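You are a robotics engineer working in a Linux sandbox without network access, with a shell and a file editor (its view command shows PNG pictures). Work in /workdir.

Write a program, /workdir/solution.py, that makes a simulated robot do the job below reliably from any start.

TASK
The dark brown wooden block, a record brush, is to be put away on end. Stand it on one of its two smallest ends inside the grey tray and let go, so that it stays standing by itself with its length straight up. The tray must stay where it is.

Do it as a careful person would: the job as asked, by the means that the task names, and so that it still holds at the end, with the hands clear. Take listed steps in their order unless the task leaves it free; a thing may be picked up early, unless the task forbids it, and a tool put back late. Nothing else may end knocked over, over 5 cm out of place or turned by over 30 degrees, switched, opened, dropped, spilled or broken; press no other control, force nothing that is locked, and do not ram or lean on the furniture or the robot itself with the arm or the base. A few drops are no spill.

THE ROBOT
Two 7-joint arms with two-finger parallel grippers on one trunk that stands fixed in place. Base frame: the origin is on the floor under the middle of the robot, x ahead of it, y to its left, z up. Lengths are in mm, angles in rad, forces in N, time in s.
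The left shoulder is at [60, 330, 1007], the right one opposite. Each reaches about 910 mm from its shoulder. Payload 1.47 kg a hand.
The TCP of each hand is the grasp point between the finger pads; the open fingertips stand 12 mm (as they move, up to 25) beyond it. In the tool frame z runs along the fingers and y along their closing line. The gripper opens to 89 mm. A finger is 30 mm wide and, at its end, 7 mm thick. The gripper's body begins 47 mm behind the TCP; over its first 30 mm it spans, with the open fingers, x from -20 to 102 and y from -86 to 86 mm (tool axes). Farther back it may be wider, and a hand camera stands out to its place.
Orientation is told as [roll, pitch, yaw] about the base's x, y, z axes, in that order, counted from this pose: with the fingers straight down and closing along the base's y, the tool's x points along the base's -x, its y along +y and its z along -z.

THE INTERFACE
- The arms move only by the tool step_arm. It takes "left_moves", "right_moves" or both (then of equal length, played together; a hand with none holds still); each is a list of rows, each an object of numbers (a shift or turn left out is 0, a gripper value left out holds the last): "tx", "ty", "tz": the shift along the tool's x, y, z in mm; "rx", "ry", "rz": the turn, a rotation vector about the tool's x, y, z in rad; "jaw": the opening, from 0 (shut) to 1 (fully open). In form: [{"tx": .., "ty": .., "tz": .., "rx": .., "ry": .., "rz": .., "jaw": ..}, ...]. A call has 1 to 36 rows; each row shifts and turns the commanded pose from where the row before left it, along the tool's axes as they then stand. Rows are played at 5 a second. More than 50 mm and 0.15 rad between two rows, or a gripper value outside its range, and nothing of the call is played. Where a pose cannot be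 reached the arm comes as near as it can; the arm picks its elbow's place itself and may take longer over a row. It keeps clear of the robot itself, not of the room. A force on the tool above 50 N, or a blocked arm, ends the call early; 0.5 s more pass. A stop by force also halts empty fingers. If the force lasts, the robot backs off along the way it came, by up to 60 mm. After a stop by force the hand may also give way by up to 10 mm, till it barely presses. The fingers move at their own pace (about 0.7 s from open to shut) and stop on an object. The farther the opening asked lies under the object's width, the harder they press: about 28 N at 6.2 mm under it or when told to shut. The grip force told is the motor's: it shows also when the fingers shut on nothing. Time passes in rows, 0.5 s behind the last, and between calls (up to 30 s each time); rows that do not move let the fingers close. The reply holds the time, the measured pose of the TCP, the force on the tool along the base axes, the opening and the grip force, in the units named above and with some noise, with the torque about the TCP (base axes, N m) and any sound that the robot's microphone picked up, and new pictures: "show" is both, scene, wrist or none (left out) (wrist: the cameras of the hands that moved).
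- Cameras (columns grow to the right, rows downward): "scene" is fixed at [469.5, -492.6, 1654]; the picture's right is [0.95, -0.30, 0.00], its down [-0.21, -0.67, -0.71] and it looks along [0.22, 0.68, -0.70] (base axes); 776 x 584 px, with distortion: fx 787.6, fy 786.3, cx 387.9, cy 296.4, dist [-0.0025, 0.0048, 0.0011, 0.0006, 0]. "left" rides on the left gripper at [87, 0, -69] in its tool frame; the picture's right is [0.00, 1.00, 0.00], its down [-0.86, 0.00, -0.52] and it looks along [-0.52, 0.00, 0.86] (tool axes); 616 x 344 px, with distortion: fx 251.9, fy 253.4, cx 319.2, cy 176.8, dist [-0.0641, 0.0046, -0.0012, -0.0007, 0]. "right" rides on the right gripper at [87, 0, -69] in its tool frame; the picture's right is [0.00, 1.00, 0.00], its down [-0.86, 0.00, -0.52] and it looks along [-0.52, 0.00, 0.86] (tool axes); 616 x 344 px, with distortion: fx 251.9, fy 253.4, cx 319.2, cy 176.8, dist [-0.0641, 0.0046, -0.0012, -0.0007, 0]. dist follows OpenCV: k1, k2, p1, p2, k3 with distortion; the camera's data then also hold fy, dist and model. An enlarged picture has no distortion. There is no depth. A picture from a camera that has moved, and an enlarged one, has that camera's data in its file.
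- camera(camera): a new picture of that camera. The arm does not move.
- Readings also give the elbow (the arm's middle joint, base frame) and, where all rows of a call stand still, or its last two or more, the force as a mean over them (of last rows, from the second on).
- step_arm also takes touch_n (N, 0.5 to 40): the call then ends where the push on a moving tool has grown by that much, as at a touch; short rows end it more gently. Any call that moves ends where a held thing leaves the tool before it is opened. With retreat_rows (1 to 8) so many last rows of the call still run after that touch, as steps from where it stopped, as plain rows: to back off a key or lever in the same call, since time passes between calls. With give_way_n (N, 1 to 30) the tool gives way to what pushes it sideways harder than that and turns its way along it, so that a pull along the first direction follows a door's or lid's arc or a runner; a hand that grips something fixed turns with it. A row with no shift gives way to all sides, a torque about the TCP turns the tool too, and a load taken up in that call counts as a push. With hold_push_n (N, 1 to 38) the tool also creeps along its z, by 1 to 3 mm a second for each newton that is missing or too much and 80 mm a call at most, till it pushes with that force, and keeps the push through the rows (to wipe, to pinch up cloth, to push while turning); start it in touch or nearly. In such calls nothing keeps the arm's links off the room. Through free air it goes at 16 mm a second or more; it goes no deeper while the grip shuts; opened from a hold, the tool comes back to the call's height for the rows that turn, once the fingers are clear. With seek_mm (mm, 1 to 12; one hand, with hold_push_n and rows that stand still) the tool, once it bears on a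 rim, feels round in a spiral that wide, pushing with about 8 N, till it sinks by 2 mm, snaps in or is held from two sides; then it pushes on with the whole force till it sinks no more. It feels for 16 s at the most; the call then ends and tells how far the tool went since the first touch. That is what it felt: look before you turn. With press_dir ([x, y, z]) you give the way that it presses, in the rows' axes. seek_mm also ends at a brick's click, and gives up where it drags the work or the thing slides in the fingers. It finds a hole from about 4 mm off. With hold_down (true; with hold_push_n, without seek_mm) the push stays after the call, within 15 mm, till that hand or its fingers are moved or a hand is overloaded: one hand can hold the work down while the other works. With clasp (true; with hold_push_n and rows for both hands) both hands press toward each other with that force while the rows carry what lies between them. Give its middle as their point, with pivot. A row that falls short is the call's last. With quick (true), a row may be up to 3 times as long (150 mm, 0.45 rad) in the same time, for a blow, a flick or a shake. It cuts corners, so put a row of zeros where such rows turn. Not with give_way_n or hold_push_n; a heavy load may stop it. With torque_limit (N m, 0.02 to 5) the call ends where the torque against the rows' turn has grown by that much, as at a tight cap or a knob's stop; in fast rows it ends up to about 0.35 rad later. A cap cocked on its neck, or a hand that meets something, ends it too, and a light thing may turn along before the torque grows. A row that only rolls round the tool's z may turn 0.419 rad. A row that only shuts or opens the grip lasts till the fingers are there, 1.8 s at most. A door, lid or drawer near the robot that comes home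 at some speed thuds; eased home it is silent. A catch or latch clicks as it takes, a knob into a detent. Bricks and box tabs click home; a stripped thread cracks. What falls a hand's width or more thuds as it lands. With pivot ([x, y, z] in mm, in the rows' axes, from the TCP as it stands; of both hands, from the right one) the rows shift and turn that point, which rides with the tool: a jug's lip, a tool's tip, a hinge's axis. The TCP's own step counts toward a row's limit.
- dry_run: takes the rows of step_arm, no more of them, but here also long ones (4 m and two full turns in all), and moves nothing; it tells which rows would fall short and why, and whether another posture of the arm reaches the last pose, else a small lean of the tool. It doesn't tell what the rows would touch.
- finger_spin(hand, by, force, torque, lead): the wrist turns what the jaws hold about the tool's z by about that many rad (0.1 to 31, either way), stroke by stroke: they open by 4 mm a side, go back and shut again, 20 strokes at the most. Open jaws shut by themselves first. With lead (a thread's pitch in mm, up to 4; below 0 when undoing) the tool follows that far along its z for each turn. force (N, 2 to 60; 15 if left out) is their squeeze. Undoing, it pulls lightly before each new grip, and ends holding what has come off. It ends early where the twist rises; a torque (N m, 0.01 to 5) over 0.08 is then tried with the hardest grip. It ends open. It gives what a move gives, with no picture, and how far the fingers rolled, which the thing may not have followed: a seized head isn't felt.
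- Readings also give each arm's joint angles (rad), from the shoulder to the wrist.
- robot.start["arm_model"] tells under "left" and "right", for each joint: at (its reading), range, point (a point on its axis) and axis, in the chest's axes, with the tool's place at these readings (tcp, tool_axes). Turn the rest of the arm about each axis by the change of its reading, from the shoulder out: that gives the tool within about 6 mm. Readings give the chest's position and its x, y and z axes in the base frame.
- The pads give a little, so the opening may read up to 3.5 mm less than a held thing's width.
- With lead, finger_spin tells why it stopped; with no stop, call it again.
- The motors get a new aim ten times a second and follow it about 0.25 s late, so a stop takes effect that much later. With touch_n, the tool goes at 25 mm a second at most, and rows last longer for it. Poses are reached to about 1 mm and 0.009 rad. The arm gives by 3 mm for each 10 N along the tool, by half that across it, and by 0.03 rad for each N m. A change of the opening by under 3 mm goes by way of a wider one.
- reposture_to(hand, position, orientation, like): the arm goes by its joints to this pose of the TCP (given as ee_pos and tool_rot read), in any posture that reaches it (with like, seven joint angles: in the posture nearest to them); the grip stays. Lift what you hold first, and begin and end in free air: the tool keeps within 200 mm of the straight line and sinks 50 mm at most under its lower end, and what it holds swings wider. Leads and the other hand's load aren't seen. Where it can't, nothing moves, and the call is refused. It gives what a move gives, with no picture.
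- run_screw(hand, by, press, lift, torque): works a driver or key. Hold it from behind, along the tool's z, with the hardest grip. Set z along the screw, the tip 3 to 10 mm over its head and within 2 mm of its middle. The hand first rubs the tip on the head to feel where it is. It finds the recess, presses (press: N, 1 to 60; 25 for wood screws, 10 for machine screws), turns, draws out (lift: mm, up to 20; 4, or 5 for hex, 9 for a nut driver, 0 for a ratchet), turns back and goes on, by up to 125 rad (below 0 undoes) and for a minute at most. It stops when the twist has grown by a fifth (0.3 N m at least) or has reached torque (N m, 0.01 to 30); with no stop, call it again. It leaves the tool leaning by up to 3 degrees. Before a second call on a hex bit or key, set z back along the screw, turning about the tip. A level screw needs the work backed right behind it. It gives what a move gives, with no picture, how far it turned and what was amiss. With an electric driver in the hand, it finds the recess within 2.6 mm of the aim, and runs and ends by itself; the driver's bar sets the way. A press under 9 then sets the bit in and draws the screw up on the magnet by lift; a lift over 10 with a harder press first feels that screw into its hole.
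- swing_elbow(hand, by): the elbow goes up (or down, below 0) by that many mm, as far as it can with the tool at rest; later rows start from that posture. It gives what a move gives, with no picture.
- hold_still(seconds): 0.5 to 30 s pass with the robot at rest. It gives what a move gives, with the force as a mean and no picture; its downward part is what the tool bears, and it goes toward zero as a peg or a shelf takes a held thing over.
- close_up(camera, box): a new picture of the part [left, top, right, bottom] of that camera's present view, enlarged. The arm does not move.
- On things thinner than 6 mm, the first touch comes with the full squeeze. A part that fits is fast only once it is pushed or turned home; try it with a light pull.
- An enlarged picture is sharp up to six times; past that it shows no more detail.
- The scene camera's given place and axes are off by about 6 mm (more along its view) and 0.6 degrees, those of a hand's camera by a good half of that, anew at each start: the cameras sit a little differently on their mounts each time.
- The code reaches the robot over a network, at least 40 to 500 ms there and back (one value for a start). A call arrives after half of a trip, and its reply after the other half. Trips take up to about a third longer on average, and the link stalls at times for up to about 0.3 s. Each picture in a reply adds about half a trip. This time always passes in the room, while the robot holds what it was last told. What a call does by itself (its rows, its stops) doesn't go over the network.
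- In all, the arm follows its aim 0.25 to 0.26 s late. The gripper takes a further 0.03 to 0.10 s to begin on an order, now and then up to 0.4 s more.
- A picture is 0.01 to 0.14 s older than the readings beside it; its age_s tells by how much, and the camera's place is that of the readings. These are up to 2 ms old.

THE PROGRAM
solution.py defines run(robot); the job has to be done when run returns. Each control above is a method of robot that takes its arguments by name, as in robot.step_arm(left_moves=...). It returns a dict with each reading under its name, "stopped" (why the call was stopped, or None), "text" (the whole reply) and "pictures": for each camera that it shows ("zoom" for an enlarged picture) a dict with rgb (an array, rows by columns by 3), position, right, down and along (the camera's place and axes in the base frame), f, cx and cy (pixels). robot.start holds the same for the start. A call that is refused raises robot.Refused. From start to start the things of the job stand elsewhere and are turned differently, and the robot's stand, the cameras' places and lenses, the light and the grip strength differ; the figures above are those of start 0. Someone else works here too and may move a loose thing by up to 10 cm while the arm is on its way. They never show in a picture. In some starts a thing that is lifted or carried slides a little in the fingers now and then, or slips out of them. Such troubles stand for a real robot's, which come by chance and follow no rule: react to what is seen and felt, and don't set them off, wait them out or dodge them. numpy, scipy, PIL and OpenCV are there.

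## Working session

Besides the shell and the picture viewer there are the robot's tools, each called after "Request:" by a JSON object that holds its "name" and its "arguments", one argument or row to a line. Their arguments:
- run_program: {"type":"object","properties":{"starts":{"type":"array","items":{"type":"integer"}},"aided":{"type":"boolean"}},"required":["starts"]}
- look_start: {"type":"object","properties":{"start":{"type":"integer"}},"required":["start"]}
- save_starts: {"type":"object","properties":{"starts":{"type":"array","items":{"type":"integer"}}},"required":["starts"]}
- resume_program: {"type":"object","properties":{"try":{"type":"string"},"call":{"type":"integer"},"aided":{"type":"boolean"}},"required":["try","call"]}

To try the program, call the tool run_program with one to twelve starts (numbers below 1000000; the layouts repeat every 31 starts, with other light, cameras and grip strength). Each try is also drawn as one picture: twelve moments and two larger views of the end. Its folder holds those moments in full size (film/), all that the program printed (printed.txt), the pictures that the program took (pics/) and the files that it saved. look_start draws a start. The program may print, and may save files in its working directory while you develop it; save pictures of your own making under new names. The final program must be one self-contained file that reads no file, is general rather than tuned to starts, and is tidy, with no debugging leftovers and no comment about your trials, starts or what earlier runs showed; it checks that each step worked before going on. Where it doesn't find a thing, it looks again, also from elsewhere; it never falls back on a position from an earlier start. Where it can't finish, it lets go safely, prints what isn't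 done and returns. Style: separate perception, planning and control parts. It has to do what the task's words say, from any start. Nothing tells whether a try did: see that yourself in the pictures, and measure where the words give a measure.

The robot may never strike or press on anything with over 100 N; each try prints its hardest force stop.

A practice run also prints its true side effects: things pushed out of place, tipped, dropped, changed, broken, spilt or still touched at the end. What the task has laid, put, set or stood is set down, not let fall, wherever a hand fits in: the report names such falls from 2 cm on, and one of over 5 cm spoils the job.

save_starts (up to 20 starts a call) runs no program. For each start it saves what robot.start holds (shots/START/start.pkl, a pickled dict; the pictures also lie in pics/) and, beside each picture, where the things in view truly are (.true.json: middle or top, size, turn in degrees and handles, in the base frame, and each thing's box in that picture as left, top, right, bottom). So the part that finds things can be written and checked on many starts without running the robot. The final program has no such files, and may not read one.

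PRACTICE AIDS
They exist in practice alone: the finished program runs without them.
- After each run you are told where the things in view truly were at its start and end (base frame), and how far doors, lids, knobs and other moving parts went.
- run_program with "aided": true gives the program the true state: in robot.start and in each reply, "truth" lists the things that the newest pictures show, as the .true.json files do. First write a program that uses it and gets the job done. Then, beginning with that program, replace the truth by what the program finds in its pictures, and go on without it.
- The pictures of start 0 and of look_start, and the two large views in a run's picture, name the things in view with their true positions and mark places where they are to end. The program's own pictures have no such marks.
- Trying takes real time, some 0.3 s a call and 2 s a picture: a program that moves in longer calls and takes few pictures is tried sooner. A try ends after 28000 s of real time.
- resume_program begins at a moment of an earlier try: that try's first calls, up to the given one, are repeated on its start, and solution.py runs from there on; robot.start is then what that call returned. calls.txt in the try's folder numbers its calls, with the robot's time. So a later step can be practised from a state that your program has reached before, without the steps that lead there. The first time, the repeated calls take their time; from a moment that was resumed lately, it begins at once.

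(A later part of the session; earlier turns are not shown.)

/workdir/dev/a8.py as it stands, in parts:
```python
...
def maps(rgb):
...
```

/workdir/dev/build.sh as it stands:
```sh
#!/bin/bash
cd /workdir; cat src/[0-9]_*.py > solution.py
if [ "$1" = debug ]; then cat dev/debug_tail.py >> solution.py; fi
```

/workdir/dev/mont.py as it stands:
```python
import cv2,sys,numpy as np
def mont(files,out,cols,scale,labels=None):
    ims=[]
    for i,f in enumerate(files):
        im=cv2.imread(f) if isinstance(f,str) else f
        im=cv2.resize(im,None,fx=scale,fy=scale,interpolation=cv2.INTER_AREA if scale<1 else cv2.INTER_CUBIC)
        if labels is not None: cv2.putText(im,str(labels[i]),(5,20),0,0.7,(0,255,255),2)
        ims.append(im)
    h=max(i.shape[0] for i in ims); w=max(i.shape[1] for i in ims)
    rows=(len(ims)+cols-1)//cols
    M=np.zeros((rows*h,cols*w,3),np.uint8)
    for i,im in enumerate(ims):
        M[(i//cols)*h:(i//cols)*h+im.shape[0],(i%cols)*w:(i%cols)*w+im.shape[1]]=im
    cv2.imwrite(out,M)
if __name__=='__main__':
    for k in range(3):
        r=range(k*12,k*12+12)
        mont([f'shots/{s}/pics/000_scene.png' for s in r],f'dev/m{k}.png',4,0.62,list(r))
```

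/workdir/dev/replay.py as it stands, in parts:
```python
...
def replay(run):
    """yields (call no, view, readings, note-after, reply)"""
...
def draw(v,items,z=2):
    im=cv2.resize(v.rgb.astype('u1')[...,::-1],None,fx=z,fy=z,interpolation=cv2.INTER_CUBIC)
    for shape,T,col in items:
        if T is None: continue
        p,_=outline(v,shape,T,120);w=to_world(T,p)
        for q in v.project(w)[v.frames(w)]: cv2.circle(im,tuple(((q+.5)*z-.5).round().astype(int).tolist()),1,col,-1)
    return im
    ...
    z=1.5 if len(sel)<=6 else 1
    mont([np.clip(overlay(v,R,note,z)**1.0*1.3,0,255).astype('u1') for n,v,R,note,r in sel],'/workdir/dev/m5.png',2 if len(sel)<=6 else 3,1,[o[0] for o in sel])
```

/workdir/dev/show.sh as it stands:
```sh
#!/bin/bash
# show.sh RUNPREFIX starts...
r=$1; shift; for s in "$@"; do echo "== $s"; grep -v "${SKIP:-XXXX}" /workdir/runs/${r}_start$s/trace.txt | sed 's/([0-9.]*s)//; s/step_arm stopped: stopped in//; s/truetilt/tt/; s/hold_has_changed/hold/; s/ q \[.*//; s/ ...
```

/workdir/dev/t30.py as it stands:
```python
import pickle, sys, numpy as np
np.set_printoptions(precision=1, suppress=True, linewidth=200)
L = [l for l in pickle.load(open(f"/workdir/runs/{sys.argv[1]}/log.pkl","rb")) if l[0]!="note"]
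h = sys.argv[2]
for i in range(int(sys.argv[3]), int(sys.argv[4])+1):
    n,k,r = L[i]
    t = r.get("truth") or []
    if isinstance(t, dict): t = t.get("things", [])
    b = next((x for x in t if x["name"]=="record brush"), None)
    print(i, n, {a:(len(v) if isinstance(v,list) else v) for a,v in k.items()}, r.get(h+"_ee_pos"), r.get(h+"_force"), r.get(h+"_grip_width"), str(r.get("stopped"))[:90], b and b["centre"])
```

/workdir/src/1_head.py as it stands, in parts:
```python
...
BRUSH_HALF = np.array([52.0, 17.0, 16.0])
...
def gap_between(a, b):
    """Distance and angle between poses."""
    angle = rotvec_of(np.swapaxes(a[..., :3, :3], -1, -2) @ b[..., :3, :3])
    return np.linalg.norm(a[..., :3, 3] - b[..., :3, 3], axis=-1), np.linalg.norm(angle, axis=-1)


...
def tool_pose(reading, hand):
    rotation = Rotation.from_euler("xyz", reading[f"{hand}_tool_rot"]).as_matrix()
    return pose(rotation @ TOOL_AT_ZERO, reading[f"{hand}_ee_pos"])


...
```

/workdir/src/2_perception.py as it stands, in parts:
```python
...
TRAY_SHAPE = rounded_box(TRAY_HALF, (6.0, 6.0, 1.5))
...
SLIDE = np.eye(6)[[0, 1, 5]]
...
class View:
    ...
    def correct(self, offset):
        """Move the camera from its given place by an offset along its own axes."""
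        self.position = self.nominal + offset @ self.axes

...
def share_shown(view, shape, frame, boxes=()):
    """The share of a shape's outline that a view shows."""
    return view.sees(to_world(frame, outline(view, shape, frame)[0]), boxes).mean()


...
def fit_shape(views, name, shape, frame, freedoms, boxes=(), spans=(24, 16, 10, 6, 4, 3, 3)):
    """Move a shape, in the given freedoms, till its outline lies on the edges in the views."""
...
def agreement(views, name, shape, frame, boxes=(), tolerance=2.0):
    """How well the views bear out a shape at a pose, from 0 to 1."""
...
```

Request:
{"name": "run_program", "arguments": {
  "starts": [11,1,28,22,24,25],
  "aided": true
}}

```text
start 11: the program ran to its end; ended at 120 s after 52 calls; force stops 0; side effects: none; picture: runs/017_start11/film.png
truly, at the start (base frame, mm): record brush middle [879.0, -1.0, 866.0], turned 92.0 degrees; recycling tray middle [686.0, 120.0, 865.0], turned 45.0 degrees; stapler arm middle [524.0, 225.0, 891.0], turned to -0.0 degrees (shut 0.0, open 9.0); tape dispenser middle [375.0, 375.0, 886.0], turned -45.0 degrees; stapler middle [523.0, 226.0, 866.0], turned -45.0 degrees; ink pad middle [262.0, 474.0, 856.0], turned -45.0 degrees; cash box right latch middle [631.0, 429.0, 907.0], turned to 0.2 degrees (shut 0.0, open 100.0)
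truly, at the end (base frame, mm): record brush middle [681.0, 119.0, 906.0], turned -174.0 degrees; recycling tray middle [686.0, 120.0, 865.0], turned 45.0 degrees; stapler arm middle [524.0, 225.0, 891.0], turned to -0.0 degrees (shut 0.0, open 9.0); stapler middle [523.0, 226.0, 866.0], turned -45.0 degrees; tape dispenser middle [375.0, 375.0, 886.0], turned -45.0 degrees; cash box right latch middle [631.0, 429.0, 907.0], turned to 0.2 degrees (shut 0.0, open 100.0); ink pad middle [262.0, 474.0, 856.0], turned -45.0 degrees; cash box left latch middle [528.0, 531.0, 907.0], turned to 0.2 degrees (shut 0.0, open 100.0); cash box lid middle [643.0, 543.0, 928.0], turned to -0.2 degrees (shut 0.0, open 100.0); postal scale tare button middle [410.0, 629.0, 869.0], slid to -0.0 (shut 0.0, open 2.0)
truly, parts that move: stapler arm turns from 0 (shut) to 9 (open) degrees: -0 at the start, -0 to -0 on the way, -0 at the end; cash box right latch turns from 0 (shut) to 100 (open) degrees: 0.2 at the start, 0.2 to 0.2 on the way, 0.2 at the end; cash box left latch turns from 0 (shut) to 100 (open) degrees: 0.2 at the start, 0.2 to 0.2 on the way, 0.2 at the end; cash box lid turns from 0 (shut) to 100 (open) degrees: -0.2 at the start, -0.2 to -0.2 on the way, -0.2 at the end; postal scale tare button slides from 0 (shut) to 2 (open) mm: -0 at the start, -0 to -0 on the way, -0 at the end
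Done: the brush stands on end in the tray.

start 1: the program ran to its end; ended at 180 s after 73 calls; force stops 0; side effects: none; picture: runs/017_start1/film.png
truly, at the start (base frame, mm): record brush middle [829.0, 42.0, 866.0], turned 53.0 degrees; recycling tray middle [757.0, 120.0, 865.0], turned 45.0 degrees; stapler arm middle [595.0, 225.0, 891.0], turned to -0.0 degrees (shut 0.0, open 9.0); tape dispenser middle [446.0, 375.0, 886.0], turned -45.0 degrees; stapler middle [594.0, 226.0, 866.0], turned -45.0 degrees; ink pad middle [332.0, 474.0, 856.0], turned -45.0 degrees
truly, at the end (base frame, mm): record brush middle [757.0, 123.0, 906.0], turned 123.0 degrees; recycling tray middle [757.0, 120.0, 865.0], turned 45.0 degrees; stapler arm middle [595.0, 225.0, 891.0], turned to -0.0 degrees (shut 0.0, open 9.0); stapler middle [594.0, 226.0, 866.0], turned -45.0 degrees; cash box right latch middle [701.0, 429.0, 907.0], turned to 0.2 degrees (shut 0.0, open 100.0); tape dispenser middle [446.0, 375.0, 886.0], turned -45.0 degrees; cash box lid middle [713.0, 543.0, 928.0], turned to -0.2 degrees (shut 0.0, open 100.0); cash box left latch middle [599.0, 531.0, 907.0], turned to 0.2 degrees (shut 0.0, open 100.0); cash box middle [701.0, 531.0, 879.0], turned -45.0 degrees
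truly, parts that move: stapler arm turns from 0 (shut) to 9 (open) degrees: -0 at the start, -0 to -0 on the way, -0 at the end; cash box left latch turns from 0 (shut) to 100 (open) degrees: 0.2 at the start, 0.2 to 0.2 on the way, 0.2 at the end; cash box right latch turns from 0 (shut) to 100 (open) degrees: 0.2 at the start, 0.2 to 0.2 on the way, 0.2 at the end; postal scale tare button slides from 0 (shut) to 2 (open) mm: -0 at the start, -0 to -0 on the way, -0 at the end; cash box lid turns from 0 (shut) to 100 (open) degrees: -0.2 at the start, -0.2 to -0.2 on the way, -0.2 at the end
Trying again: sabotage
Done: the brush stands on end in the tray.

start 28: the program ran to its end; ended at 104 s after 50 calls; force stops 0; side effects: none; picture: runs/017_start28/film.png
truly, at the start (base frame, mm): record brush middle [793.0, -17.0, 866.0], turned 6.0 degrees; recycling tray middle [686.0, 120.0, 865.0], turned 45.0 degrees; stapler arm middle [524.0, 225.0, 891.0], turned to -0.0 degrees (shut 0.0, open 9.0); stapler middle [523.0, 226.0, 866.0], turned -45.0 degrees; tape dispenser middle [375.0, 375.0, 886.0], turned -45.0 degrees; ink pad middle [262.0, 474.0, 856.0], turned -45.0 degrees
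truly, at the end (base frame, mm): record brush middle [687.0, 123.0, 906.0], turned 132.0 degrees; recycling tray middle [686.0, 120.0, 865.0], turned 45.0 degrees; stapler arm middle [524.0, 225.0, 891.0], turned to -0.0 degrees (shut 0.0, open 9.0); stapler middle [523.0, 226.0, 866.0], turned -45.0 degrees; cash box right latch middle [631.0, 429.0, 907.0], turned to 0.2 degrees (shut 0.0, open 100.0); tape dispenser middle [375.0, 375.0, 886.0], turned -45.0 degrees; cash box lid middle [643.0, 543.0, 928.0], turned to -0.2 degrees (shut 0.0, open 100.0); cash box left latch middle [528.0, 531.0, 907.0], turned to 0.2 degrees (shut 0.0, open 100.0); cash box middle [630.0, 531.0, 879.0], turned -45.0 degrees
truly, parts that move: stapler arm turns from 0 (shut) to 9 (open) degrees: -0 at the start, -0 to -0 on the way, -0 at the end; cash box right latch turns from 0 (shut) to 100 (open) degrees: 0.2 at the start, 0.2 to 0.2 on the way, 0.2 at the end; cash box lid turns from 0 (shut) to 100 (open) degrees: -0.2 at the start, -0.2 to -0.2 on the way, -0.2 at the end; cash box left latch turns from 0 (shut) to 100 (open) degrees: 0.2 at the start, 0.2 to 0.2 on the way, 0.2 at the end
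Done: the brush stands on end in the tray.

start 22: the program ran to its end; ended at 2047 s after 1457 calls; force stops 0; side effects: dead tray was pushed out of place; picture: runs/017_start22/film.png
truly, at the start (base frame, mm): record brush middle [861.0, 44.0, 866.0], turned 155.0 degrees; recycling tray middle [651.0, 155.0, 865.0], turned 45.0 degrees; stapler arm middle [489.0, 261.0, 891.0], turned to -0.0 degrees (shut 0.0, open 9.0); stapler middle [488.0, 262.0, 866.0], turned -45.0 degrees; tape dispenser middle [339.0, 410.0, 886.0], turned -45.0 degrees; cash box right latch middle [595.0, 464.0, 907.0], turned to 0.2 degrees (shut 0.0, open 100.0); cash box left latch middle [493.0, 567.0, 907.0], turned to 0.2 degrees (shut 0.0, open 100.0); ink pad middle [226.0, 509.0, 856.0], turned -45.0 degrees; cash box lid middle [607.0, 579.0, 928.0], turned to -0.2 degrees (shut 0.0, open 100.0); rubber stamp middle [152.0, 569.0, 882.0], turned -45.0 degrees; cash box middle [595.0, 566.0, 879.0], turned -45.0 degrees
truly, at the end (base frame, mm): record brush middle [687.0, 121.0, 871.0], turned 162.0 degrees; recycling tray middle [684.0, 68.0, 865.0], turned -18.0 degrees; stapler arm middle [489.0, 261.0, 891.0], turned to -0.0 degrees (shut 0.0, open 9.0); stapler middle [488.0, 262.0, 866.0], turned -45.0 degrees; cash box right latch middle [595.0, 464.0, 907.0], turned to 0.2 degrees (shut 0.0, open 100.0); tape dispenser middle [339.0, 410.0, 886.0], turned -45.0 degrees; cash box left latch middle [493.0, 567.0, 907.0], turned to 0.2 degrees (shut 0.0, open 100.0); cash box lid middle [607.0, 579.0, 928.0], turned to -0.2 degrees (shut 0.0, open 100.0)
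truly, parts that move: stapler arm turns from 0 (shut) to 9 (open) degrees: -0 at the start, -0 to -0 on the way, -0 at the end; cash box right latch turns from 0 (shut) to 100 (open) degrees: 0.2 at the start, 0.2 to 0.2 on the way, 0.2 at the end; cash box left latch turns from 0 (shut) to 100 (open) degrees: 0.2 at the start, 0.2 to 0.2 on the way, 0.2 at the end; cash box lid turns from 0 (shut) to 100 (open) degrees: -0.2 at the start, -0.2 to -0.2 on the way, -0.2 at the end
Trying again: the hand did not get round the brush
Trying again: the hand did not get round the brush
Trying again: the hand did not get round the brush
Trying again: the hand did not get round the brush
Trying again: the hand did not get round the brush
Trying again: the hand did not get round the brush
Trying again: the hand did not get round the brush
Trying again: the hand did not get round the brush
Trying again: the hand did not get round the brush
Trying again: the hand did not get round the brush
Trying again: the hand did not get round the brush
Trying again: the hand did not get round the brush
Trying again: the hand did not get round the brush
Trying again: the hand did not get round the brush
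Trying again: the hand did not get round the brush
Trying again: the hand did not get round the brush
Trying again: the hand did not get round the brush
Trying again: the hand did not get round the brush
Trying again: the hand did not get round the brush
Trying again: the hand did not get round the brush
Trying again: the hand did not get round the brush
Not done: the brush does not stand in the tray, because it did not work in many attempts.

start 24: the program ran to its end; ended at 126 s after 66 calls; force stops 0; side effects: none; picture: runs/017_start24/film.png
truly, at the start (base frame, mm): record brush middle [815.0, -76.0, 866.0], turned -120.0 degrees; recycling tray middle [686.0, 120.0, 865.0], turned 45.0 degrees; stapler arm middle [524.0, 225.0, 891.0], turned to -0.0 degrees (shut 0.0, open 9.0); stapler middle [523.0, 226.0, 866.0], turned -45.0 degrees; tape dispenser middle [375.0, 375.0, 886.0], turned -45.0 degrees
truly, at the end (base frame, mm): record brush middle [681.0, 119.0, 906.0], turned 16.0 degrees; recycling tray middle [686.0, 120.0, 865.0], turned 45.0 degrees; stapler arm middle [524.0, 225.0, 891.0], turned to -0.0 degrees (shut 0.0, open 9.0); stapler middle [523.0, 226.0, 866.0], turned -45.0 degrees; tape dispenser middle [375.0, 375.0, 886.0], turned -45.0 degrees; cash box right latch middle [631.0, 429.0, 907.0], turned to 0.2 degrees (shut 0.0, open 100.0); ink pad middle [262.0, 474.0, 856.0], turned -45.0 degrees; cash box left latch middle [528.0, 531.0, 907.0], turned to 0.2 degrees (shut 0.0, open 100.0); rubber stamp middle [187.0, 534.0, 882.0], turned -45.0 degrees; cash box lid middle [643.0, 544.0, 928.0], turned to -0.2 degrees (shut 0.0, open 100.0); postal scale tare button middle [409.0, 629.0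, 869.0], slid to -0.0 (shut 0.0, open 2.0)
truly, parts that move: stapler arm turns from 0 (shut) to 9 (open) degrees: -0 at the start, -0 to -0 on the way, -0 at the end; cash box left latch turns from 0 (shut) to 100 (open) degrees: 0.2 at the start, 0.2 to 0.2 on the way, 0.2 at the end; cash box right latch turns from 0 (shut) to 100 (open) degrees: 0.2 at the start, 0.2 to 0.2 on the way, 0.2 at the end; cash box lid turns from 0 (shut) to 100 (open) degrees: -0.2 at the start, -0.2 to -0.2 on the way, -0.2 at the end; postal scale tare button slides from 0 (shut) to 2 (open) mm: -0 at the start, -0 to -0 on the way, -0 at the end
Done: the brush stands on end in the tray.

start 25: the program ran to its end; ended at 155 s after 68 calls; force stops 0; side effects: none; picture: runs/017_start25/film.png
truly, at the start (base frame, mm): record brush middle [875.0, -72.0, 866.0], turned -102.0 degrees; recycling tray middle [686.0, 120.0, 865.0], turned 45.0 degrees; stapler arm middle [524.0, 225.0, 891.0], turned to -0.0 degrees (shut 0.0, open 9.0); stapler middle [523.0, 226.0, 866.0], turned -45.0 degrees; tape dispenser middle [375.0, 375.0, 886.0], turned -45.0 degrees; ink pad middle [262.0, 474.0, 856.0], turned -45.0 degrees
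truly, at the end (base frame, mm): record brush middle [687.0, 121.0, 906.0], turned 6.0 degrees; recycling tray middle [686.0, 120.0, 865.0], turned 45.0 degrees; stapler arm middle [524.0, 225.0, 891.0], turned to -0.0 degrees (shut 0.0, open 9.0); stapler middle [523.0, 226.0, 866.0], turned -45.0 degrees; tape dispenser middle [375.0, 375.0, 886.0], turned -45.0 degrees; cash box right latch middle [631.0, 429.0, 907.0], turned to 0.2 degrees (shut 0.0, open 100.0); ink pad middle [262.0, 474.0, 856.0], turned -45.0 degrees; cash box left latch middle [528.0, 531.0, 907.0], turned to 0.2 degrees (shut 0.0, open 100.0); cash box lid middle [643.0, 543.0, 928.0], turned to -0.2 degrees (shut 0.0, open 100.0); postal scale tare button middle [410.0, 629.0, 869.0], slid to -0.0 (shut 0.0, open 2.0)
truly, parts that move: stapler arm turns from 0 (shut) to 9 (open) degrees: -0 at the start, -0 to -0 on the way, -0 at the end; cash box left latch turns from 0 (shut) to 100 (open) degrees: 0.2 at the start, 0.2 to 0.2 on the way, 0.2 at the end; cash box right latch turns from 0 (shut) to 100 (open) degrees: 0.2 at the start, 0.2 to 0.2 on the way, 0.2 at the end; cash box lid turns from 0 (shut) to 100 (open) degrees: -0.2 at the start, -0.2 to -0.2 on the way, -0.2 at the end; postal scale tare button slides from 0 (shut) to 2 (open) mm: -0 at the start, -0 to -0 on the way, -0 at the end
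Trying again: the arm fell short of a pose
Done: the brush stands on end in the tray.
```

```bash
cd /workdir; dev/show.sh 017 22 | head -70 | cut -c1-200; dev/show.sh 017 11 1 28 | grep -E "==|drag"; dev/show.sh 017 25 24 | cut -c1-200
```

```text
== 22
cwd /workdir/runs/017_start22 start 22
MODE ('lean', 25)
#0 survey : [862.3 44.2 864.1] yaw 156 el 0.0 | err [ 1.3 0.2 -1.9] yaw 1.0 tt 0 tray [-0.7 0.4 -1.9]
#0 grasp : left d 22.0 h 30.9 sl 38.0 area 723 skew 0 open 89 slack 67 gap 24.2
#7 find_brush : [863.9 43.6 864.1] yaw 155 el 0.0 | err [ 2.9 -0.4 -1.9] yaw 0.3 tt 0 tray [ 1.4 0.3 -1.9]
#7 grasp : left d 22.0 h 30.9 sl 38.0 area 723 skew 0 open 89 slack 65 gap 24.2
#10 find_brush : [861.4 43.6 863.5] yaw 155 el 0.0 | err [ 0.4 -0.4 -2.5] yaw 0.4 tt 0 tray [ 1.2 0.5 -2.5]
#10 grasp : left d 22.0 h 30.9 sl 38.0 area 723 skew 0 open 89 slack 68 gap 23.1
#15 straddle : True z 878.6
#17 choose_carry : upright True goal [639.3 149.8 933.8] head 24 slack 204 z [ 913.5 1015.2]
#21 hold : False [rough 1.5 axis 0.1] w 33.9 d 21.1 h 29.1 sl 38.0 [862.9 42.6 898.7] yaw -25 el -0.2 | err [-0.1 -0.4 -0.3] yaw 0.3 tt 0 tray [ 1.2 0.5 -2.5]
#26 hold : False [rough 1.3 axis 0.3] w 33.9 d 21.7 h 28.3 sl 38.0 [648.2 155.4 984.8] yaw -156 el -88.5 | err [-0.8 0.4 0.8] yaw -0.2 tt 88 tray [ 3.4 2.7 -2.5]
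SABOTAGE lean 25
#31 hold : False [rough 0.9 axis 1.6] w 33.9 d 22.3 h 31.0 sl 38.0 [650.8 155.3 910.2] yaw 23 el -66.4 | err [1.8 0.3 2.2] yaw -0.2 tt 114 tray [-3. 9.6 -2.5]
#31 lower : True [650.8 155.3 910.2] yaw 23 el -66.4 | err [1.8 0.3 2.2] yaw -0.2 tt 114
#36 find_brush : [630.4 173.2 867.5] yaw 41 el 0.0 | err [ 4.4 3.2 -3.5] yaw -0.1 tt 90 tray [ 4.7 1.3 -2.5]
#39 find_brush : [630.9 173.5 867.5] yaw 41 el 0.0 | err [ 4.9 3.5 -3.5] yaw 0.0 tt 90 tray [ 5.7 1.3 -2.5]
#39 grasp : left d 22.0 h 43.9 sl 45.0 area 257 skew 6 open 89 slack 229 gap 6.9
#45 find_brush : [628.9 170.7 867.5] yaw 41 el 0.0 | err [ 2.9 0.7 -3.5] yaw -0.2 tt 90 tray [ 5.7 1.3 -2.5]
#45 grasp : left d 22.0 h 43.9 sl 45.0 area 257 skew 6 open 89 slack 230 gap 6.5
#49 find_brush : [625.1 169.8 867.5] yaw 41 el 0.0 | err [-0.9 -0.2 -3.5] yaw 0.0 tt 90 tray [ 0.5 -0.3 -2.5]
#49 grasp : left d 22.0 h 36.9 sl 38.0 area 490 skew 0 open 89 slack 222 gap 4.7
#52 find_brush : [624.9 169.6 867.5] yaw 41 el 0.0 | err [-1.1 -0.4 -3.5] yaw 0.2 tt 90 tray [ 0.6 -0.4 -2.5]
#52 grasp : left d 22.0 h 36.9 sl 38.0 area 490 skew 0 open 89 slack 222 gap 4.3
#59 straddle : True z 888.6
#61 choose_carry : upright True goal [638.8 173.4 934. ] head -46 slack 227 z [898.3 944.4]
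#66 hold : False [rough 4.2 axis 0.3] w 34.8 d 15.3 h 32.1 sl 38.0 [629.8 174.3 880. ] yaw 41 el -0.1 | err [-1.2 0.3 1. ] yaw 0.1 tt 90 tray [-257.2 635. -9.5]
#67 choose_carry : upright False goal [633.1 132.8 879.6] head 2 slack 273 z [896.2 896. ]
#71 hold : False [rough 9.3 axis 0.2] w 34.8 d 14.8 h 33.4 sl 38.0 [670.3 134.4 879.4] yaw 2 el 0.1 | err [0.3 1.4 0.4] yaw 0.4 tt 90 tray [-265.2 691. -10.5]
#75 hold : False [rough 2.3 axis 0.1] w 34.8 d 14.8 h 33.4 sl 38.0 [670.4 134.6 871.4] yaw 2 el 0.1 | err [-0.6 1.6 0.4] yaw 0.4 tt 90 tray [-265.2 691. -2.5]
#75 lower : True [670.4 134.6 871.4] yaw 2 el 0.1 | err [-0.6 1.6 0.4] yaw 0.4 tt 90
#80 find_brush : [675.6 134.4 863.5] yaw 2 el 0.0 | err [ 5.6 1.4 -7.5] yaw 0.3 tt 90 tray [-265.2 691. -2.5]
#80 grasp : left d 22.0 h 30.9 sl 38.0 area 723 skew 6 open 72 slack 253 gap 97.1
#83 find_brush : [668.7 133.9 863.5] yaw 3 el 0.0 | err [-1.3 0.9 -7.5] yaw 0.7 tt 90 tray [-265.2 691. -2.5]
#83 grasp : left d 22.0 h 30.9 sl 38.0 area 723 skew 12 open 89 slack 247 gap 98.1
#89 straddle : True z 878.4
#91 choose_carry : upright False goal [661.9 118.2 878.3] head 2 slack 241 z [892.6 892.3]
#95 hold : False [rough 6.6 axis 0.4] w 34.9 d 25.3 h 25.3 sl 38.0 [668.1 139.3 880.1] yaw 15 el -0.4 | err [-0.9 1.3 0.1] yaw -0.3 tt 90 tray [-280.2 682. -11.5]
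#99 hold : False [rough 2.5 axis 0.3] w 34.9 d 25.4 h 25.1 sl 38.0 [688.7 119.1 884.6] yaw 2 el 0.0 | err [-0.3 1.1 0.6] yaw -0.1 tt 90 tray [-290.2 706. -14.5]
#103 hold : False [rough 9.9 axis 0.4] w 34.9 d 25.3 h 25.3 sl 38.0 [689.4 119.7 871.4] yaw 2 el -0.1 | err [0.4 1.7 0.4] yaw 0.0 tt 90 tray [-290.2 706. -2.5]
#103 lower : True [689.4 119.7 871.4] yaw 2 el -0.1 | err [0.4 1.7 0.4] yaw 0.0 tt 90
#108 find_brush : [695.3 118.4 863.5] yaw 1 el 0.0 | err [ 6.3 0.4 -7.5] yaw -0.7 tt 90 tray [-290.2 706. -2.5]
#108 grasp : left d 22.0 h 30.9 sl 38.0 area 723 skew 6 open 89 slack 230 gap 110.9
#112 find_brush : [689.3 118.5 870.9] yaw 2 el -0.0 | err [ 0.3 0.5 -0.1] yaw -0.3 tt 90 tray [-292.3 705.7 4.9]
#112 grasp : left d 22.0 h 30.9 sl 38.0 area 723 skew 6 open 89 slack 235 gap 109.1
#117 straddle : True z 886.1
#119 choose_carry : upright False goal [661.8 131.6 885.7] head -18 slack 256 z [900.3 899.7]
#123 hold : False [rough 12.8 axis 1.1] w 35.0 d 25.2 h 29.8 sl 38.0 [687.2 121.9 885.3] yaw 8 el -0.5 | err [-0.8 1.9 1.3] yaw -0.2 tt 90 tray [-300.3 700.7 -8.1]
#127 hold : False [rough -0.7 axis -0.5] w 35.0 d 25.4 h 29.8 sl 38.0 [685.9 122.5 887.1] yaw -18 el 0.0 | err [-0.1 1.5 1.1] yaw -0.4 tt 90 tray [-274.3 704.7 -9.1]
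#131 hold : False [rough 3.7 axis 0.2] w 35.0 d 25.2 h 30.3 sl 38.0 [687.3 122.7 871.9] yaw -18 el -0.1 | err [0.3 1.7 0.9] yaw -0.2 tt 90 tray [-275.3 704.7 4.9]
#131 lower : True [687.3 122.7 871.9] yaw -18 el -0.1 | err [0.3 1.7 0.9] yaw -0.2 tt 90
#136 find_brush : [689.8 122.3 870.9] yaw -18 el 0.0 | err [ 2.8 1.3 -0.1] yaw 0.4 tt 90 tray [-275.3 704.7 4.9]
#136 grasp : left d 22.0 h 36.9 sl 38.0 area 490 skew 24 open 89 slack 233 gap 99.4
#142 find_brush : [689.6 122.4 870.9] yaw -18 el -0.0 | err [ 2.6 1.4 -0.1] yaw 0.4 tt 90 tray [-275.3 704.7 4.9]
#142 grasp : left d 22.0 h 30.9 sl 38.0 area 723 skew 24 open 89 slack 233 gap 99.3
#147 find_brush : [689.6 122.4 870.9] yaw -18 el 0.0 | err [ 2.6 1.4 -0.1] yaw 0.2 tt 90 tray [-275.3 704.7 4.9]
#147 grasp : left d 22.0 h 30.9 sl 38.0 area 723 skew 24 open 89 slack 234 gap 99.0
#152 find_brush : [689.9 122.5 870.9] yaw -18 el -0.0 | err [ 2.9 1.5 -0.1] yaw 0.2 tt 90 tray [-275.3 704.7 4.9]
#152 grasp : left d 22.0 h 30.9 sl 38.0 area 723 skew 24 open 89 slack 233 gap 98.9
#157 find_brush : [689.6 122.6 870.9] yaw -18 el 0.0 | err [ 2.6 1.6 -0.1] yaw 0.4 tt 90 tray [-275.3 704.7 4.9]
#157 grasp : left d 22.0 h 30.9 sl 38.0 area 723 skew 24 open 89 slack 234 gap 99.0
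#162 find_brush : [689.8 122.7 870.9] yaw -18 el -0.0 | err [ 2.8 1.7 -0.1] yaw 0.4 tt 90 tray [-275.3 704.7 4.9]
#162 grasp : left d 22.0 h 30.9 sl 38.0 area 723 skew 24 open 89 slack 233 gap 99.0
#167 find_brush : [689.6 122.5 870.9] yaw -18 el 0.0 | err [ 2.6 1.5 -0.1] yaw 0.4 tt 90 tray [-275.3 704.7 4.9]
#167 grasp : left d 22.0 h 30.9 sl 38.0 area 723 skew 24 open 89 slack 233 gap 99.2
#172 find_brush : [689.6 122.6 870.9] yaw -18 el -0.0 | err [ 2.6 1.6 -0.1] yaw 0.4 tt 90 tray [-275.3 704.7 4.9]
#172 grasp : left d 22.0 h 30.9 sl 38.0 area 723 skew 24 open 89 slack 233 gap 99.1
#177 find_brush : [690.1 122.1 870.9] yaw -18 el 0.0 | err [ 3.1 1.1 -0.1] yaw 0.4 tt 90 tray [-275.3 704.7 4.9]
#177 grasp : left d 22.0 h 30.9 sl 38.0 area 723 skew 24 open 89 slack 233 gap 99.6
== 11
#0 drag : right tool [865.7 -9.7 902.3] slant 20 draw [-65.8 -23.9 0. ] slack 33
#7 drag : right tool [862.2 -5.5 902.3] slant 20 draw [-65.8 -23.9 0. ] slack 34
#11 drag : right tool [863.8 -4.3 902.3] slant 20 draw [-65.8 -23.9 0. ] slack 32
#19 drag : [813.9 -23.7 865.3] yaw 90 el 0.0 | err [-0.1 0.3 -0.7] yaw 0.9 tt 0 tray [-2.7 2.8 -0.7]
== 1
#25 drag : left tool [798. 281.6 910.7] slant 46 draw [18. 0. 0.] slack 135
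#33 drag : left tool [801.1 281.7 910.7] slant 46 draw [18. 0. 0.] slack 132
#37 drag : left tool [800.8 282. 910.7] slant 46 draw [18. 0. 0.] slack 132
#45 drag : [824.7 281. 866.8] yaw 142 el 0.0 | err [0.7 0. 0.8] yaw 0.5 tt 180 tray [-1.4 0.8 0.8]
== 28
#0 drag : left tool [787.2 -15.1 909. ] slant 46 draw [-16.9 6.2 0. ] slack 70
#7 drag : left tool [789.9 -13.5 909. ] slant 46 draw [-40. 0. 0.] slack 68
#11 drag : left tool [801.6 -93. 906.6] slant 32 draw [-35. 60.6 0. ] slack 44
#14 drag : left tool [800.7 -92.3 906.6] slant 32 draw [-35. 60.6 0. ] slack 46
#22 drag : [779. -39.5 864.8] yaw 3 el 0.0 | err [-0. -0.5 -1.2] yaw 1.0 tt 0 tray [ 1.6 1.8 -1.2]
== 25
cwd /workdir/runs/017_start25 start 25
MODE ('side', 25)
#0 survey : [878.4 -74.4 861.3] yaw 78 el 0.0 | err [ 3.4 -2.4 -4.7] yaw -0.5 tt 0 tray [-1.8 0.4 -4.7]
#0 grasp : right d 14.0 h 29.7 sl 32.0 area 709 skew 30 open 89 slack 30 gap 35.4
#7 find_brush : [876.5 -71.9 865.8] yaw 78 el 0.0 | err [ 1.5 0.1 -0.2] yaw 0.3 tt 0 tray [-1. 0.3 -0.2]
#7 grasp : right d 14.0 h 29.7 sl 32.0 area 709 skew 30 open 89 slack 30 gap 42.7
#10 find_brush : [875.3 -72.4 866.7] yaw 78 el 0.0 | err [ 0.3 -0.4 0.7] yaw -0.1 tt 0 tray [ 0.8 -2.7 0.7]
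#10 grasp : right d 14.0 h 29.7 sl 32.0 area 709 skew 30 open 89 slack 32 gap 43.7
#15 straddle : True z 880.1
#17 choose_carry : upright True goal [674.2 116.1 945. ] head 6 slack 51 z [ 915.3 1026.4]
#21 hold : False [rough 0.4 axis -0.0] w 34.1 d 16.7 h 30.0 sl 32.0 [892. -71. 900.3] yaw 48 el 0.0 | err [0. 0. 0.3] yaw -0.2 tt 0 tray [-0.7 -1.5 0.7]
#26 hold : False [rough 0.9 axis -0.4] w 34.1 d 12.2 h 30.5 sl 32.0 [687.1 117.1 987. ] yaw -167 el -88.5 | err [0.1 0.1 0. ] yaw 1.9 tt 88 tray [-0.6 -0.3 0.7]
#36 find_brush : [899.9 -64.5 866.7] yaw 49 el 0.0 | err [-0.1 0.5 0.7] yaw 0.6 tt 0 tray [-0.6 -0.3 0.7]
#36 grasp : right d 14.0 h 29.7 sl 32.0 area 709 skew 6 open 89 slack 32 gap 125.8
#40 find_brush : [825.5 -0.2 866.7] yaw 48 el 0.0 | err [-0.5 -0.2 0.7] yaw -0.0 tt 0 tray [-0.6 -0.3 0.7]
#40 grasp : right d 22.0 h 30.9 sl 38.0 area 723 skew 6 open 89 slack 73 gap 37.7
#43 find_brush : [825.9 0.3 866.7] yaw 48 el 0.0 | err [-0.1 0.3 0.7] yaw 0.2 tt 0 tray [-1.8 0.3 0.7]
#43 grasp : right d 22.0 h 30.9 sl 38.0 area 723 skew 6 open 89 slack 72 gap 39.0
#48 straddle : True z 881.4
#50 choose_carry : upright True goal [670.2 118.9 937. ] head 6 slack 72 z [ 916.6 1018.4]
#54 hold : False [rough -0.4 axis -0.8] w 34.0 d 24.4 h 31.2 sl 38.0 [827.9 -2.2 901.2] yaw 42 el 0.2 | err [-0.1 -0.2 1.2] yaw -0.6 tt 0 tray [-2. 0.5 0.7]
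#59 hold : False [rough -0.8 axis -1.6] w 34.0 d 19.0 h 34.1 sl 38.0 [687.7 121.3 985.6] yaw 177 el -88.5 | err [0.7 0.3 0.6] yaw 17.1 tt 89 tray [-0.5 -0.7 0.7]
#63 hold : False [rough -0.9 axis -1.2] w 34.0 d 18.8 h 33.9 sl 38.0 [687.4 121.2 906.4] yaw -180 el -88.5 | err [0.4 0.2 0.4] yaw 9.5 tt 89 tray [ 1. -1. -0.1]
#63 lower : True [687.4 121.2 906.4] yaw -180 el -88.5 | err [0.4 0.2 0.4] yaw 9.5 tt 89
#68 find_brush : [686.7 121.2 905.9] yaw -179 el -90.0 | err [-0.3 0.2 -0.1] yaw -5.4 tt 90 tray [ 1. -1. -0.1]
== 24
cwd /workdir/runs/017_start24 start 24
MODE ('lean', -22)
#0 survey : [814.1 -76.2 868.7] yaw 59 el 0.0 | err [-0.9 -0.2 2.7] yaw -0.7 tt 0 tray [-2.2 -4.3 2.7]
#0 grasp : right d 22.0 h 30.9 sl 38.0 area 723 skew 0 open 89 slack 73 gap 75.9
#7 find_brush : [816.7 -75.8 864.7] yaw 60 el 0.0 | err [ 1.7 0.2 -1.3] yaw -0.4 tt 0 tray [ 0.6 1.3 -1.3]
#7 grasp : right d 22.0 h 30.9 sl 38.0 area 723 skew 0 open 89 slack 70 gap 84.9
#10 find_brush : [815.3 -76.2 867.4] yaw 60 el 0.0 | err [ 0.3 -0.2 1.4] yaw -0.2 tt 0 tray [ 1. -0.7 1.4]
#10 grasp : right d 22.0 h 30.9 sl 38.0 area 723 skew 0 open 89 slack 71 gap 85.3
#15 straddle : True z 882.0
#17 choose_carry : upright True goal [673.9 117.4 937.8] head 6 slack 70 z [ 917.3 1019.2]
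#21 hold : False [rough 0.3 axis -0.4] w 33.8 d 22.2 h 31.2 sl 38.0 [814. -76.1 902.3] yaw 60 el 0.1 | err [-0. -0.1 1.3] yaw -0.1 tt 0 tray [ 2. -1.2 1.4]
#26 hold : False [rough -0.9 axis -1.4] w 33.8 d 22.8 h 31.5 sl 38.0 [689.9 119. 988.5] yaw -178 el -88.4 | err [-0.1 -0. 0.5] yaw -1.0 tt 89 tray [-0.7 0.9 1.4]
SABOTAGE lean -22
#31 hold : False [rough -1.2 axis -2.2] w 33.8 d 22.6 h 31.3 sl 38.0 [688.5 117.9 907.5] yaw -175 el -75.1 | err [-0.5 -0.1 1.5] yaw 0.1 tt 75 tray [-0.2 0.8 1.4]
#31 lower : True [688.5 117.9 907.5] yaw -175 el -75.1 | err [-0.5 -0.1 1.5] yaw 0.1 tt 75
#36 find_brush : [686.7 117.5 908.7] yaw -177 el -77.2 | err [-1.3 -0.5 2.7] yaw -2.6 tt 76 tray [-0.2 0.8 1.4]
#39 find_brush : [687.5 117.7 907.9] yaw -176 el -77.2 | err [-0.5 -0.3 1.9] yaw -1.9 tt 76 tray [-0.2 0.8 1.4]
#39 grasp : right d 22.0 h 31.9 sl 45.0 area 709 skew 0 open 89 slack 52 gap 46.5
#43 find_brush : [688.2 118. 906.1] yaw -175 el -77.2 | err [0.2 0. 0.1] yaw -0.9 tt 76 tray [-0.3 1.2 1.4]
#43 grasp : right d 22.0 h 31.9 sl 45.0 area 709 skew 0 open 89 slack 53 gap 45.0
#48 straddle : True z 938.0
#50 choose_carry : upright True goal [671.1 116.7 937.7] head 16 slack 104 z [952.4 948.1]
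#54 hold : False [rough 1.6 axis -0.4] w 34.0 d 23.6 h 30.3 sl 45.0 [688.4 117.8 922.7] yaw -176 el -77.3 | err [-1.6 -0.2 1.7] yaw -1.3 tt 76 tray [-0.2 0.8 1.3]
#58 hold : False [rough 1.1 axis -0.5] w 34.0 d 23.5 h 30.3 sl 45.0 [682.6 119.4 917.6] yaw -164 el -88.7 | err [-1.4 -0.6 -0.4] yaw -5.2 tt 87 tray [-1.2 0.2 1.3]
#61 hold : False [rough 0.9 axis -0.3] w 34.0 d 23.6 h 30.2 sl 45.0 [682.4 119.7 907.1] yaw -168 el -88.7 | err [-1.6 -0.3 1.1] yaw -7.8 tt 87 tray [-1. -0. 1.3]
#61 lower : True [682.4 119.7 907.1] yaw -168 el -88.7 | err [-1.6 -0.3 1.1] yaw -7.8 tt 87
#66 find_brush : [680.1 118.4 907.3] yaw 8 el -90.0 | err [-0.9 -0.6 1.3] yaw -7.5 tt 90 tray [-1. -0. 1.3]
```

View /workdir/runs/017_start22/film.png

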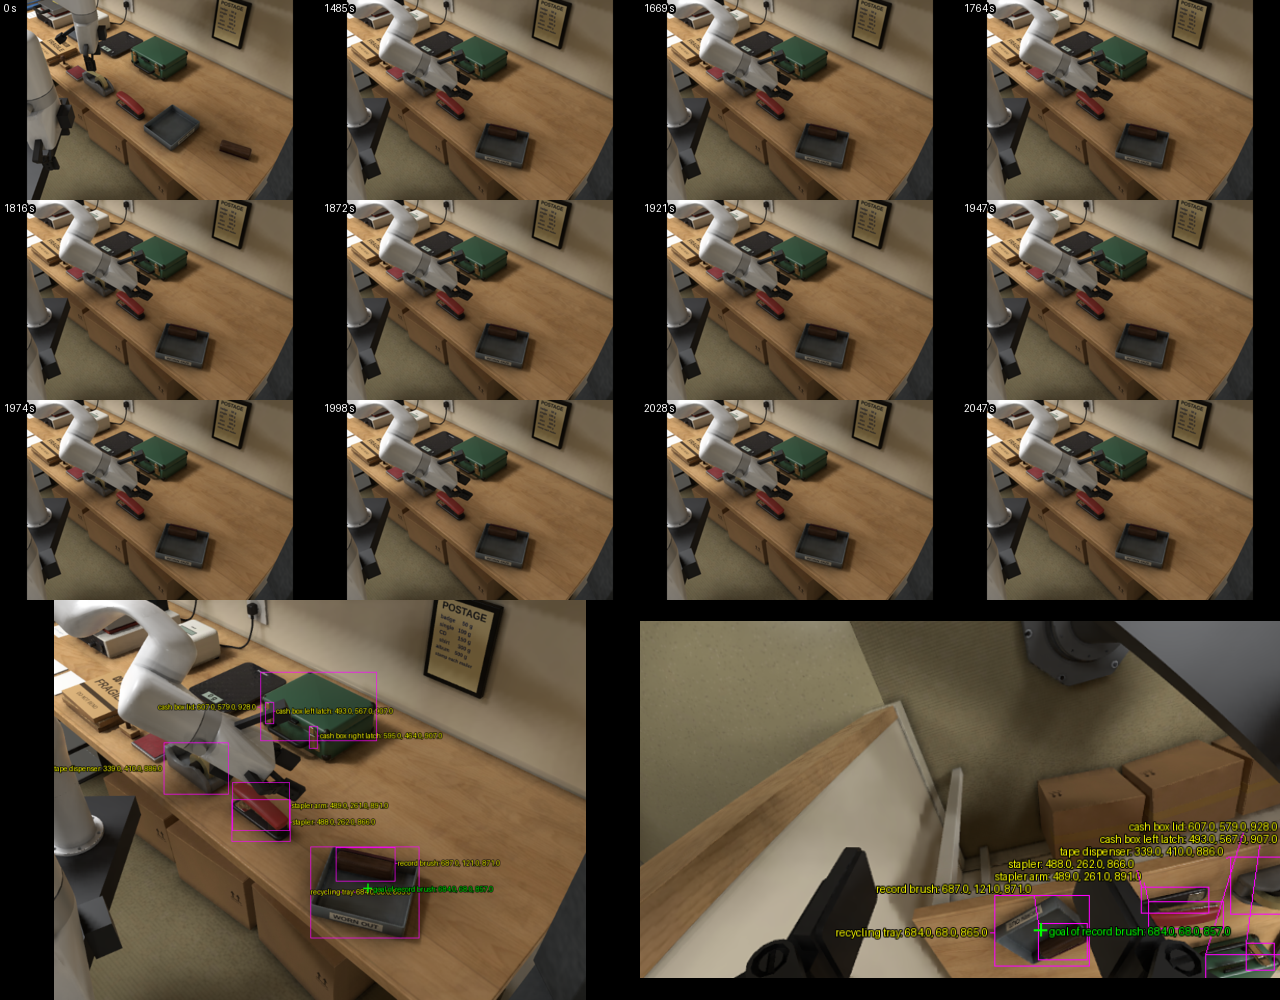

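```bash
cd /workdir; dev/build.sh; python3 dev/t30.py 017_start22 left 57 67 | cut -c1-200; cat > dev/t32.py <<'E'
import sys;sys.path.insert(0,'/workdir/dev')
import pickle
from replay import *
L=pickle.load(open('/workdir/runs/017_start22/log.pkl','rb'))
n=-1;cut=None
for i,l in enumerate(L):
    if l[0]!='note': n+=1
    if n==70: cut=i;break
import os;os.makedirs('/workdir/runs/x22',exist_ok=True)
pickle.dump(L[:cut],open('/workdir/runs/x22/log.pkl','wb'))
eyes,out,L=replay('x22')
notes=[l for l in L if l[0]=='note']
T=[l[2] for l in notes if l[1]=='choose_carry'][1]
ims=[];lab=[]
for n,v,R,note,r in out:
    if 62<=n<=66:
        v.correct(T['offsets'][v.camera])
        load=[(tool_pose(R,'left')@T['hold'],BRUSH_HALF)]
        f=fit_shape([v],'tray',TRAY_SHAPE,T['tray'],SLIDE,load,spans=(10,6,4,3,3,2))
        print(n,v.camera,'shown %.2f'%share_shown(v,TRAY_SHAPE,T['tray'],load),'agree %.2f %.2f'%(agreement([v],'tray',TRAY_SHAPE,T['tray'],load),agreement([v],'tray',TRAY_SHAPE,f,load)),gap_between(f,T['tray']))
        im=np.clip(draw(v,[(TRAY_SHAPE,T['tray'],(255,255,0)),(TRAY_SHAPE,f,(0,255,0)),(TRAY_SHAPE,note[1]['tray'],(0,0,255))],1)*1.3,0,255).astype('u1')
        ims+=[im,(np.dstack([v.maps['tray'],v.maps['desk']*.5,v.maps['brush']])*255).astype('u1')];lab+=[n,n]
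mont(ims,'/workdir/dev/m5.png',2,1,lab)
E
python3 dev/t32.py
```

```text
57 camera {'camera': 'left'} None None None None [626.0, 170.0, 871.0]
58 camera {'camera': 'scene'} None None None None [626.0, 170.0, 871.0]
59 camera {'camera': 'right'} None None None None [626.0, 170.0, 871.0]
60 step_arm {'left_moves': 10} [602.3, 150.3, 889.0] [-0.6, 0.6, 0.4] 34.8 None [631.0, 174.0, 871.0]
61 dry_run {'left_moves': 20} None None None None [631.0, 174.0, 871.0]
62 step_arm {'left_moves': 3} [602.2, 150.1, 896.2] [-0.1, 0.1, -1.8] 34.8 None [631.0, 174.0, 879.0]
63 camera {'camera': 'left'} None None None None [631.0, 174.0, 879.0]
64 camera {'camera': 'scene'} None None None None [631.0, 174.0, 879.0]
65 camera {'camera': 'right'} None None None None [631.0, 174.0, 879.0]
66 close_up {'camera': 'left', 'box': 4} None None None None [631.0, 174.0, 879.0]
67 dry_run {'left_moves': 20} None None None None [631.0, 174.0, 879.0]
63 left shown 0.64 agree 0.03 0.24 (np.float64(12.3657707663267), np.float64(0.06257820382626315))
64 scene shown 0.79 agree 0.19 0.37 (np.float64(7.97185312408779), np.float64(0.050664959247812384))
65 right shown 0.47 agree 0.04 0.79 (np.float64(29.7657221792034), np.float64(0.07610171973710633))
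```

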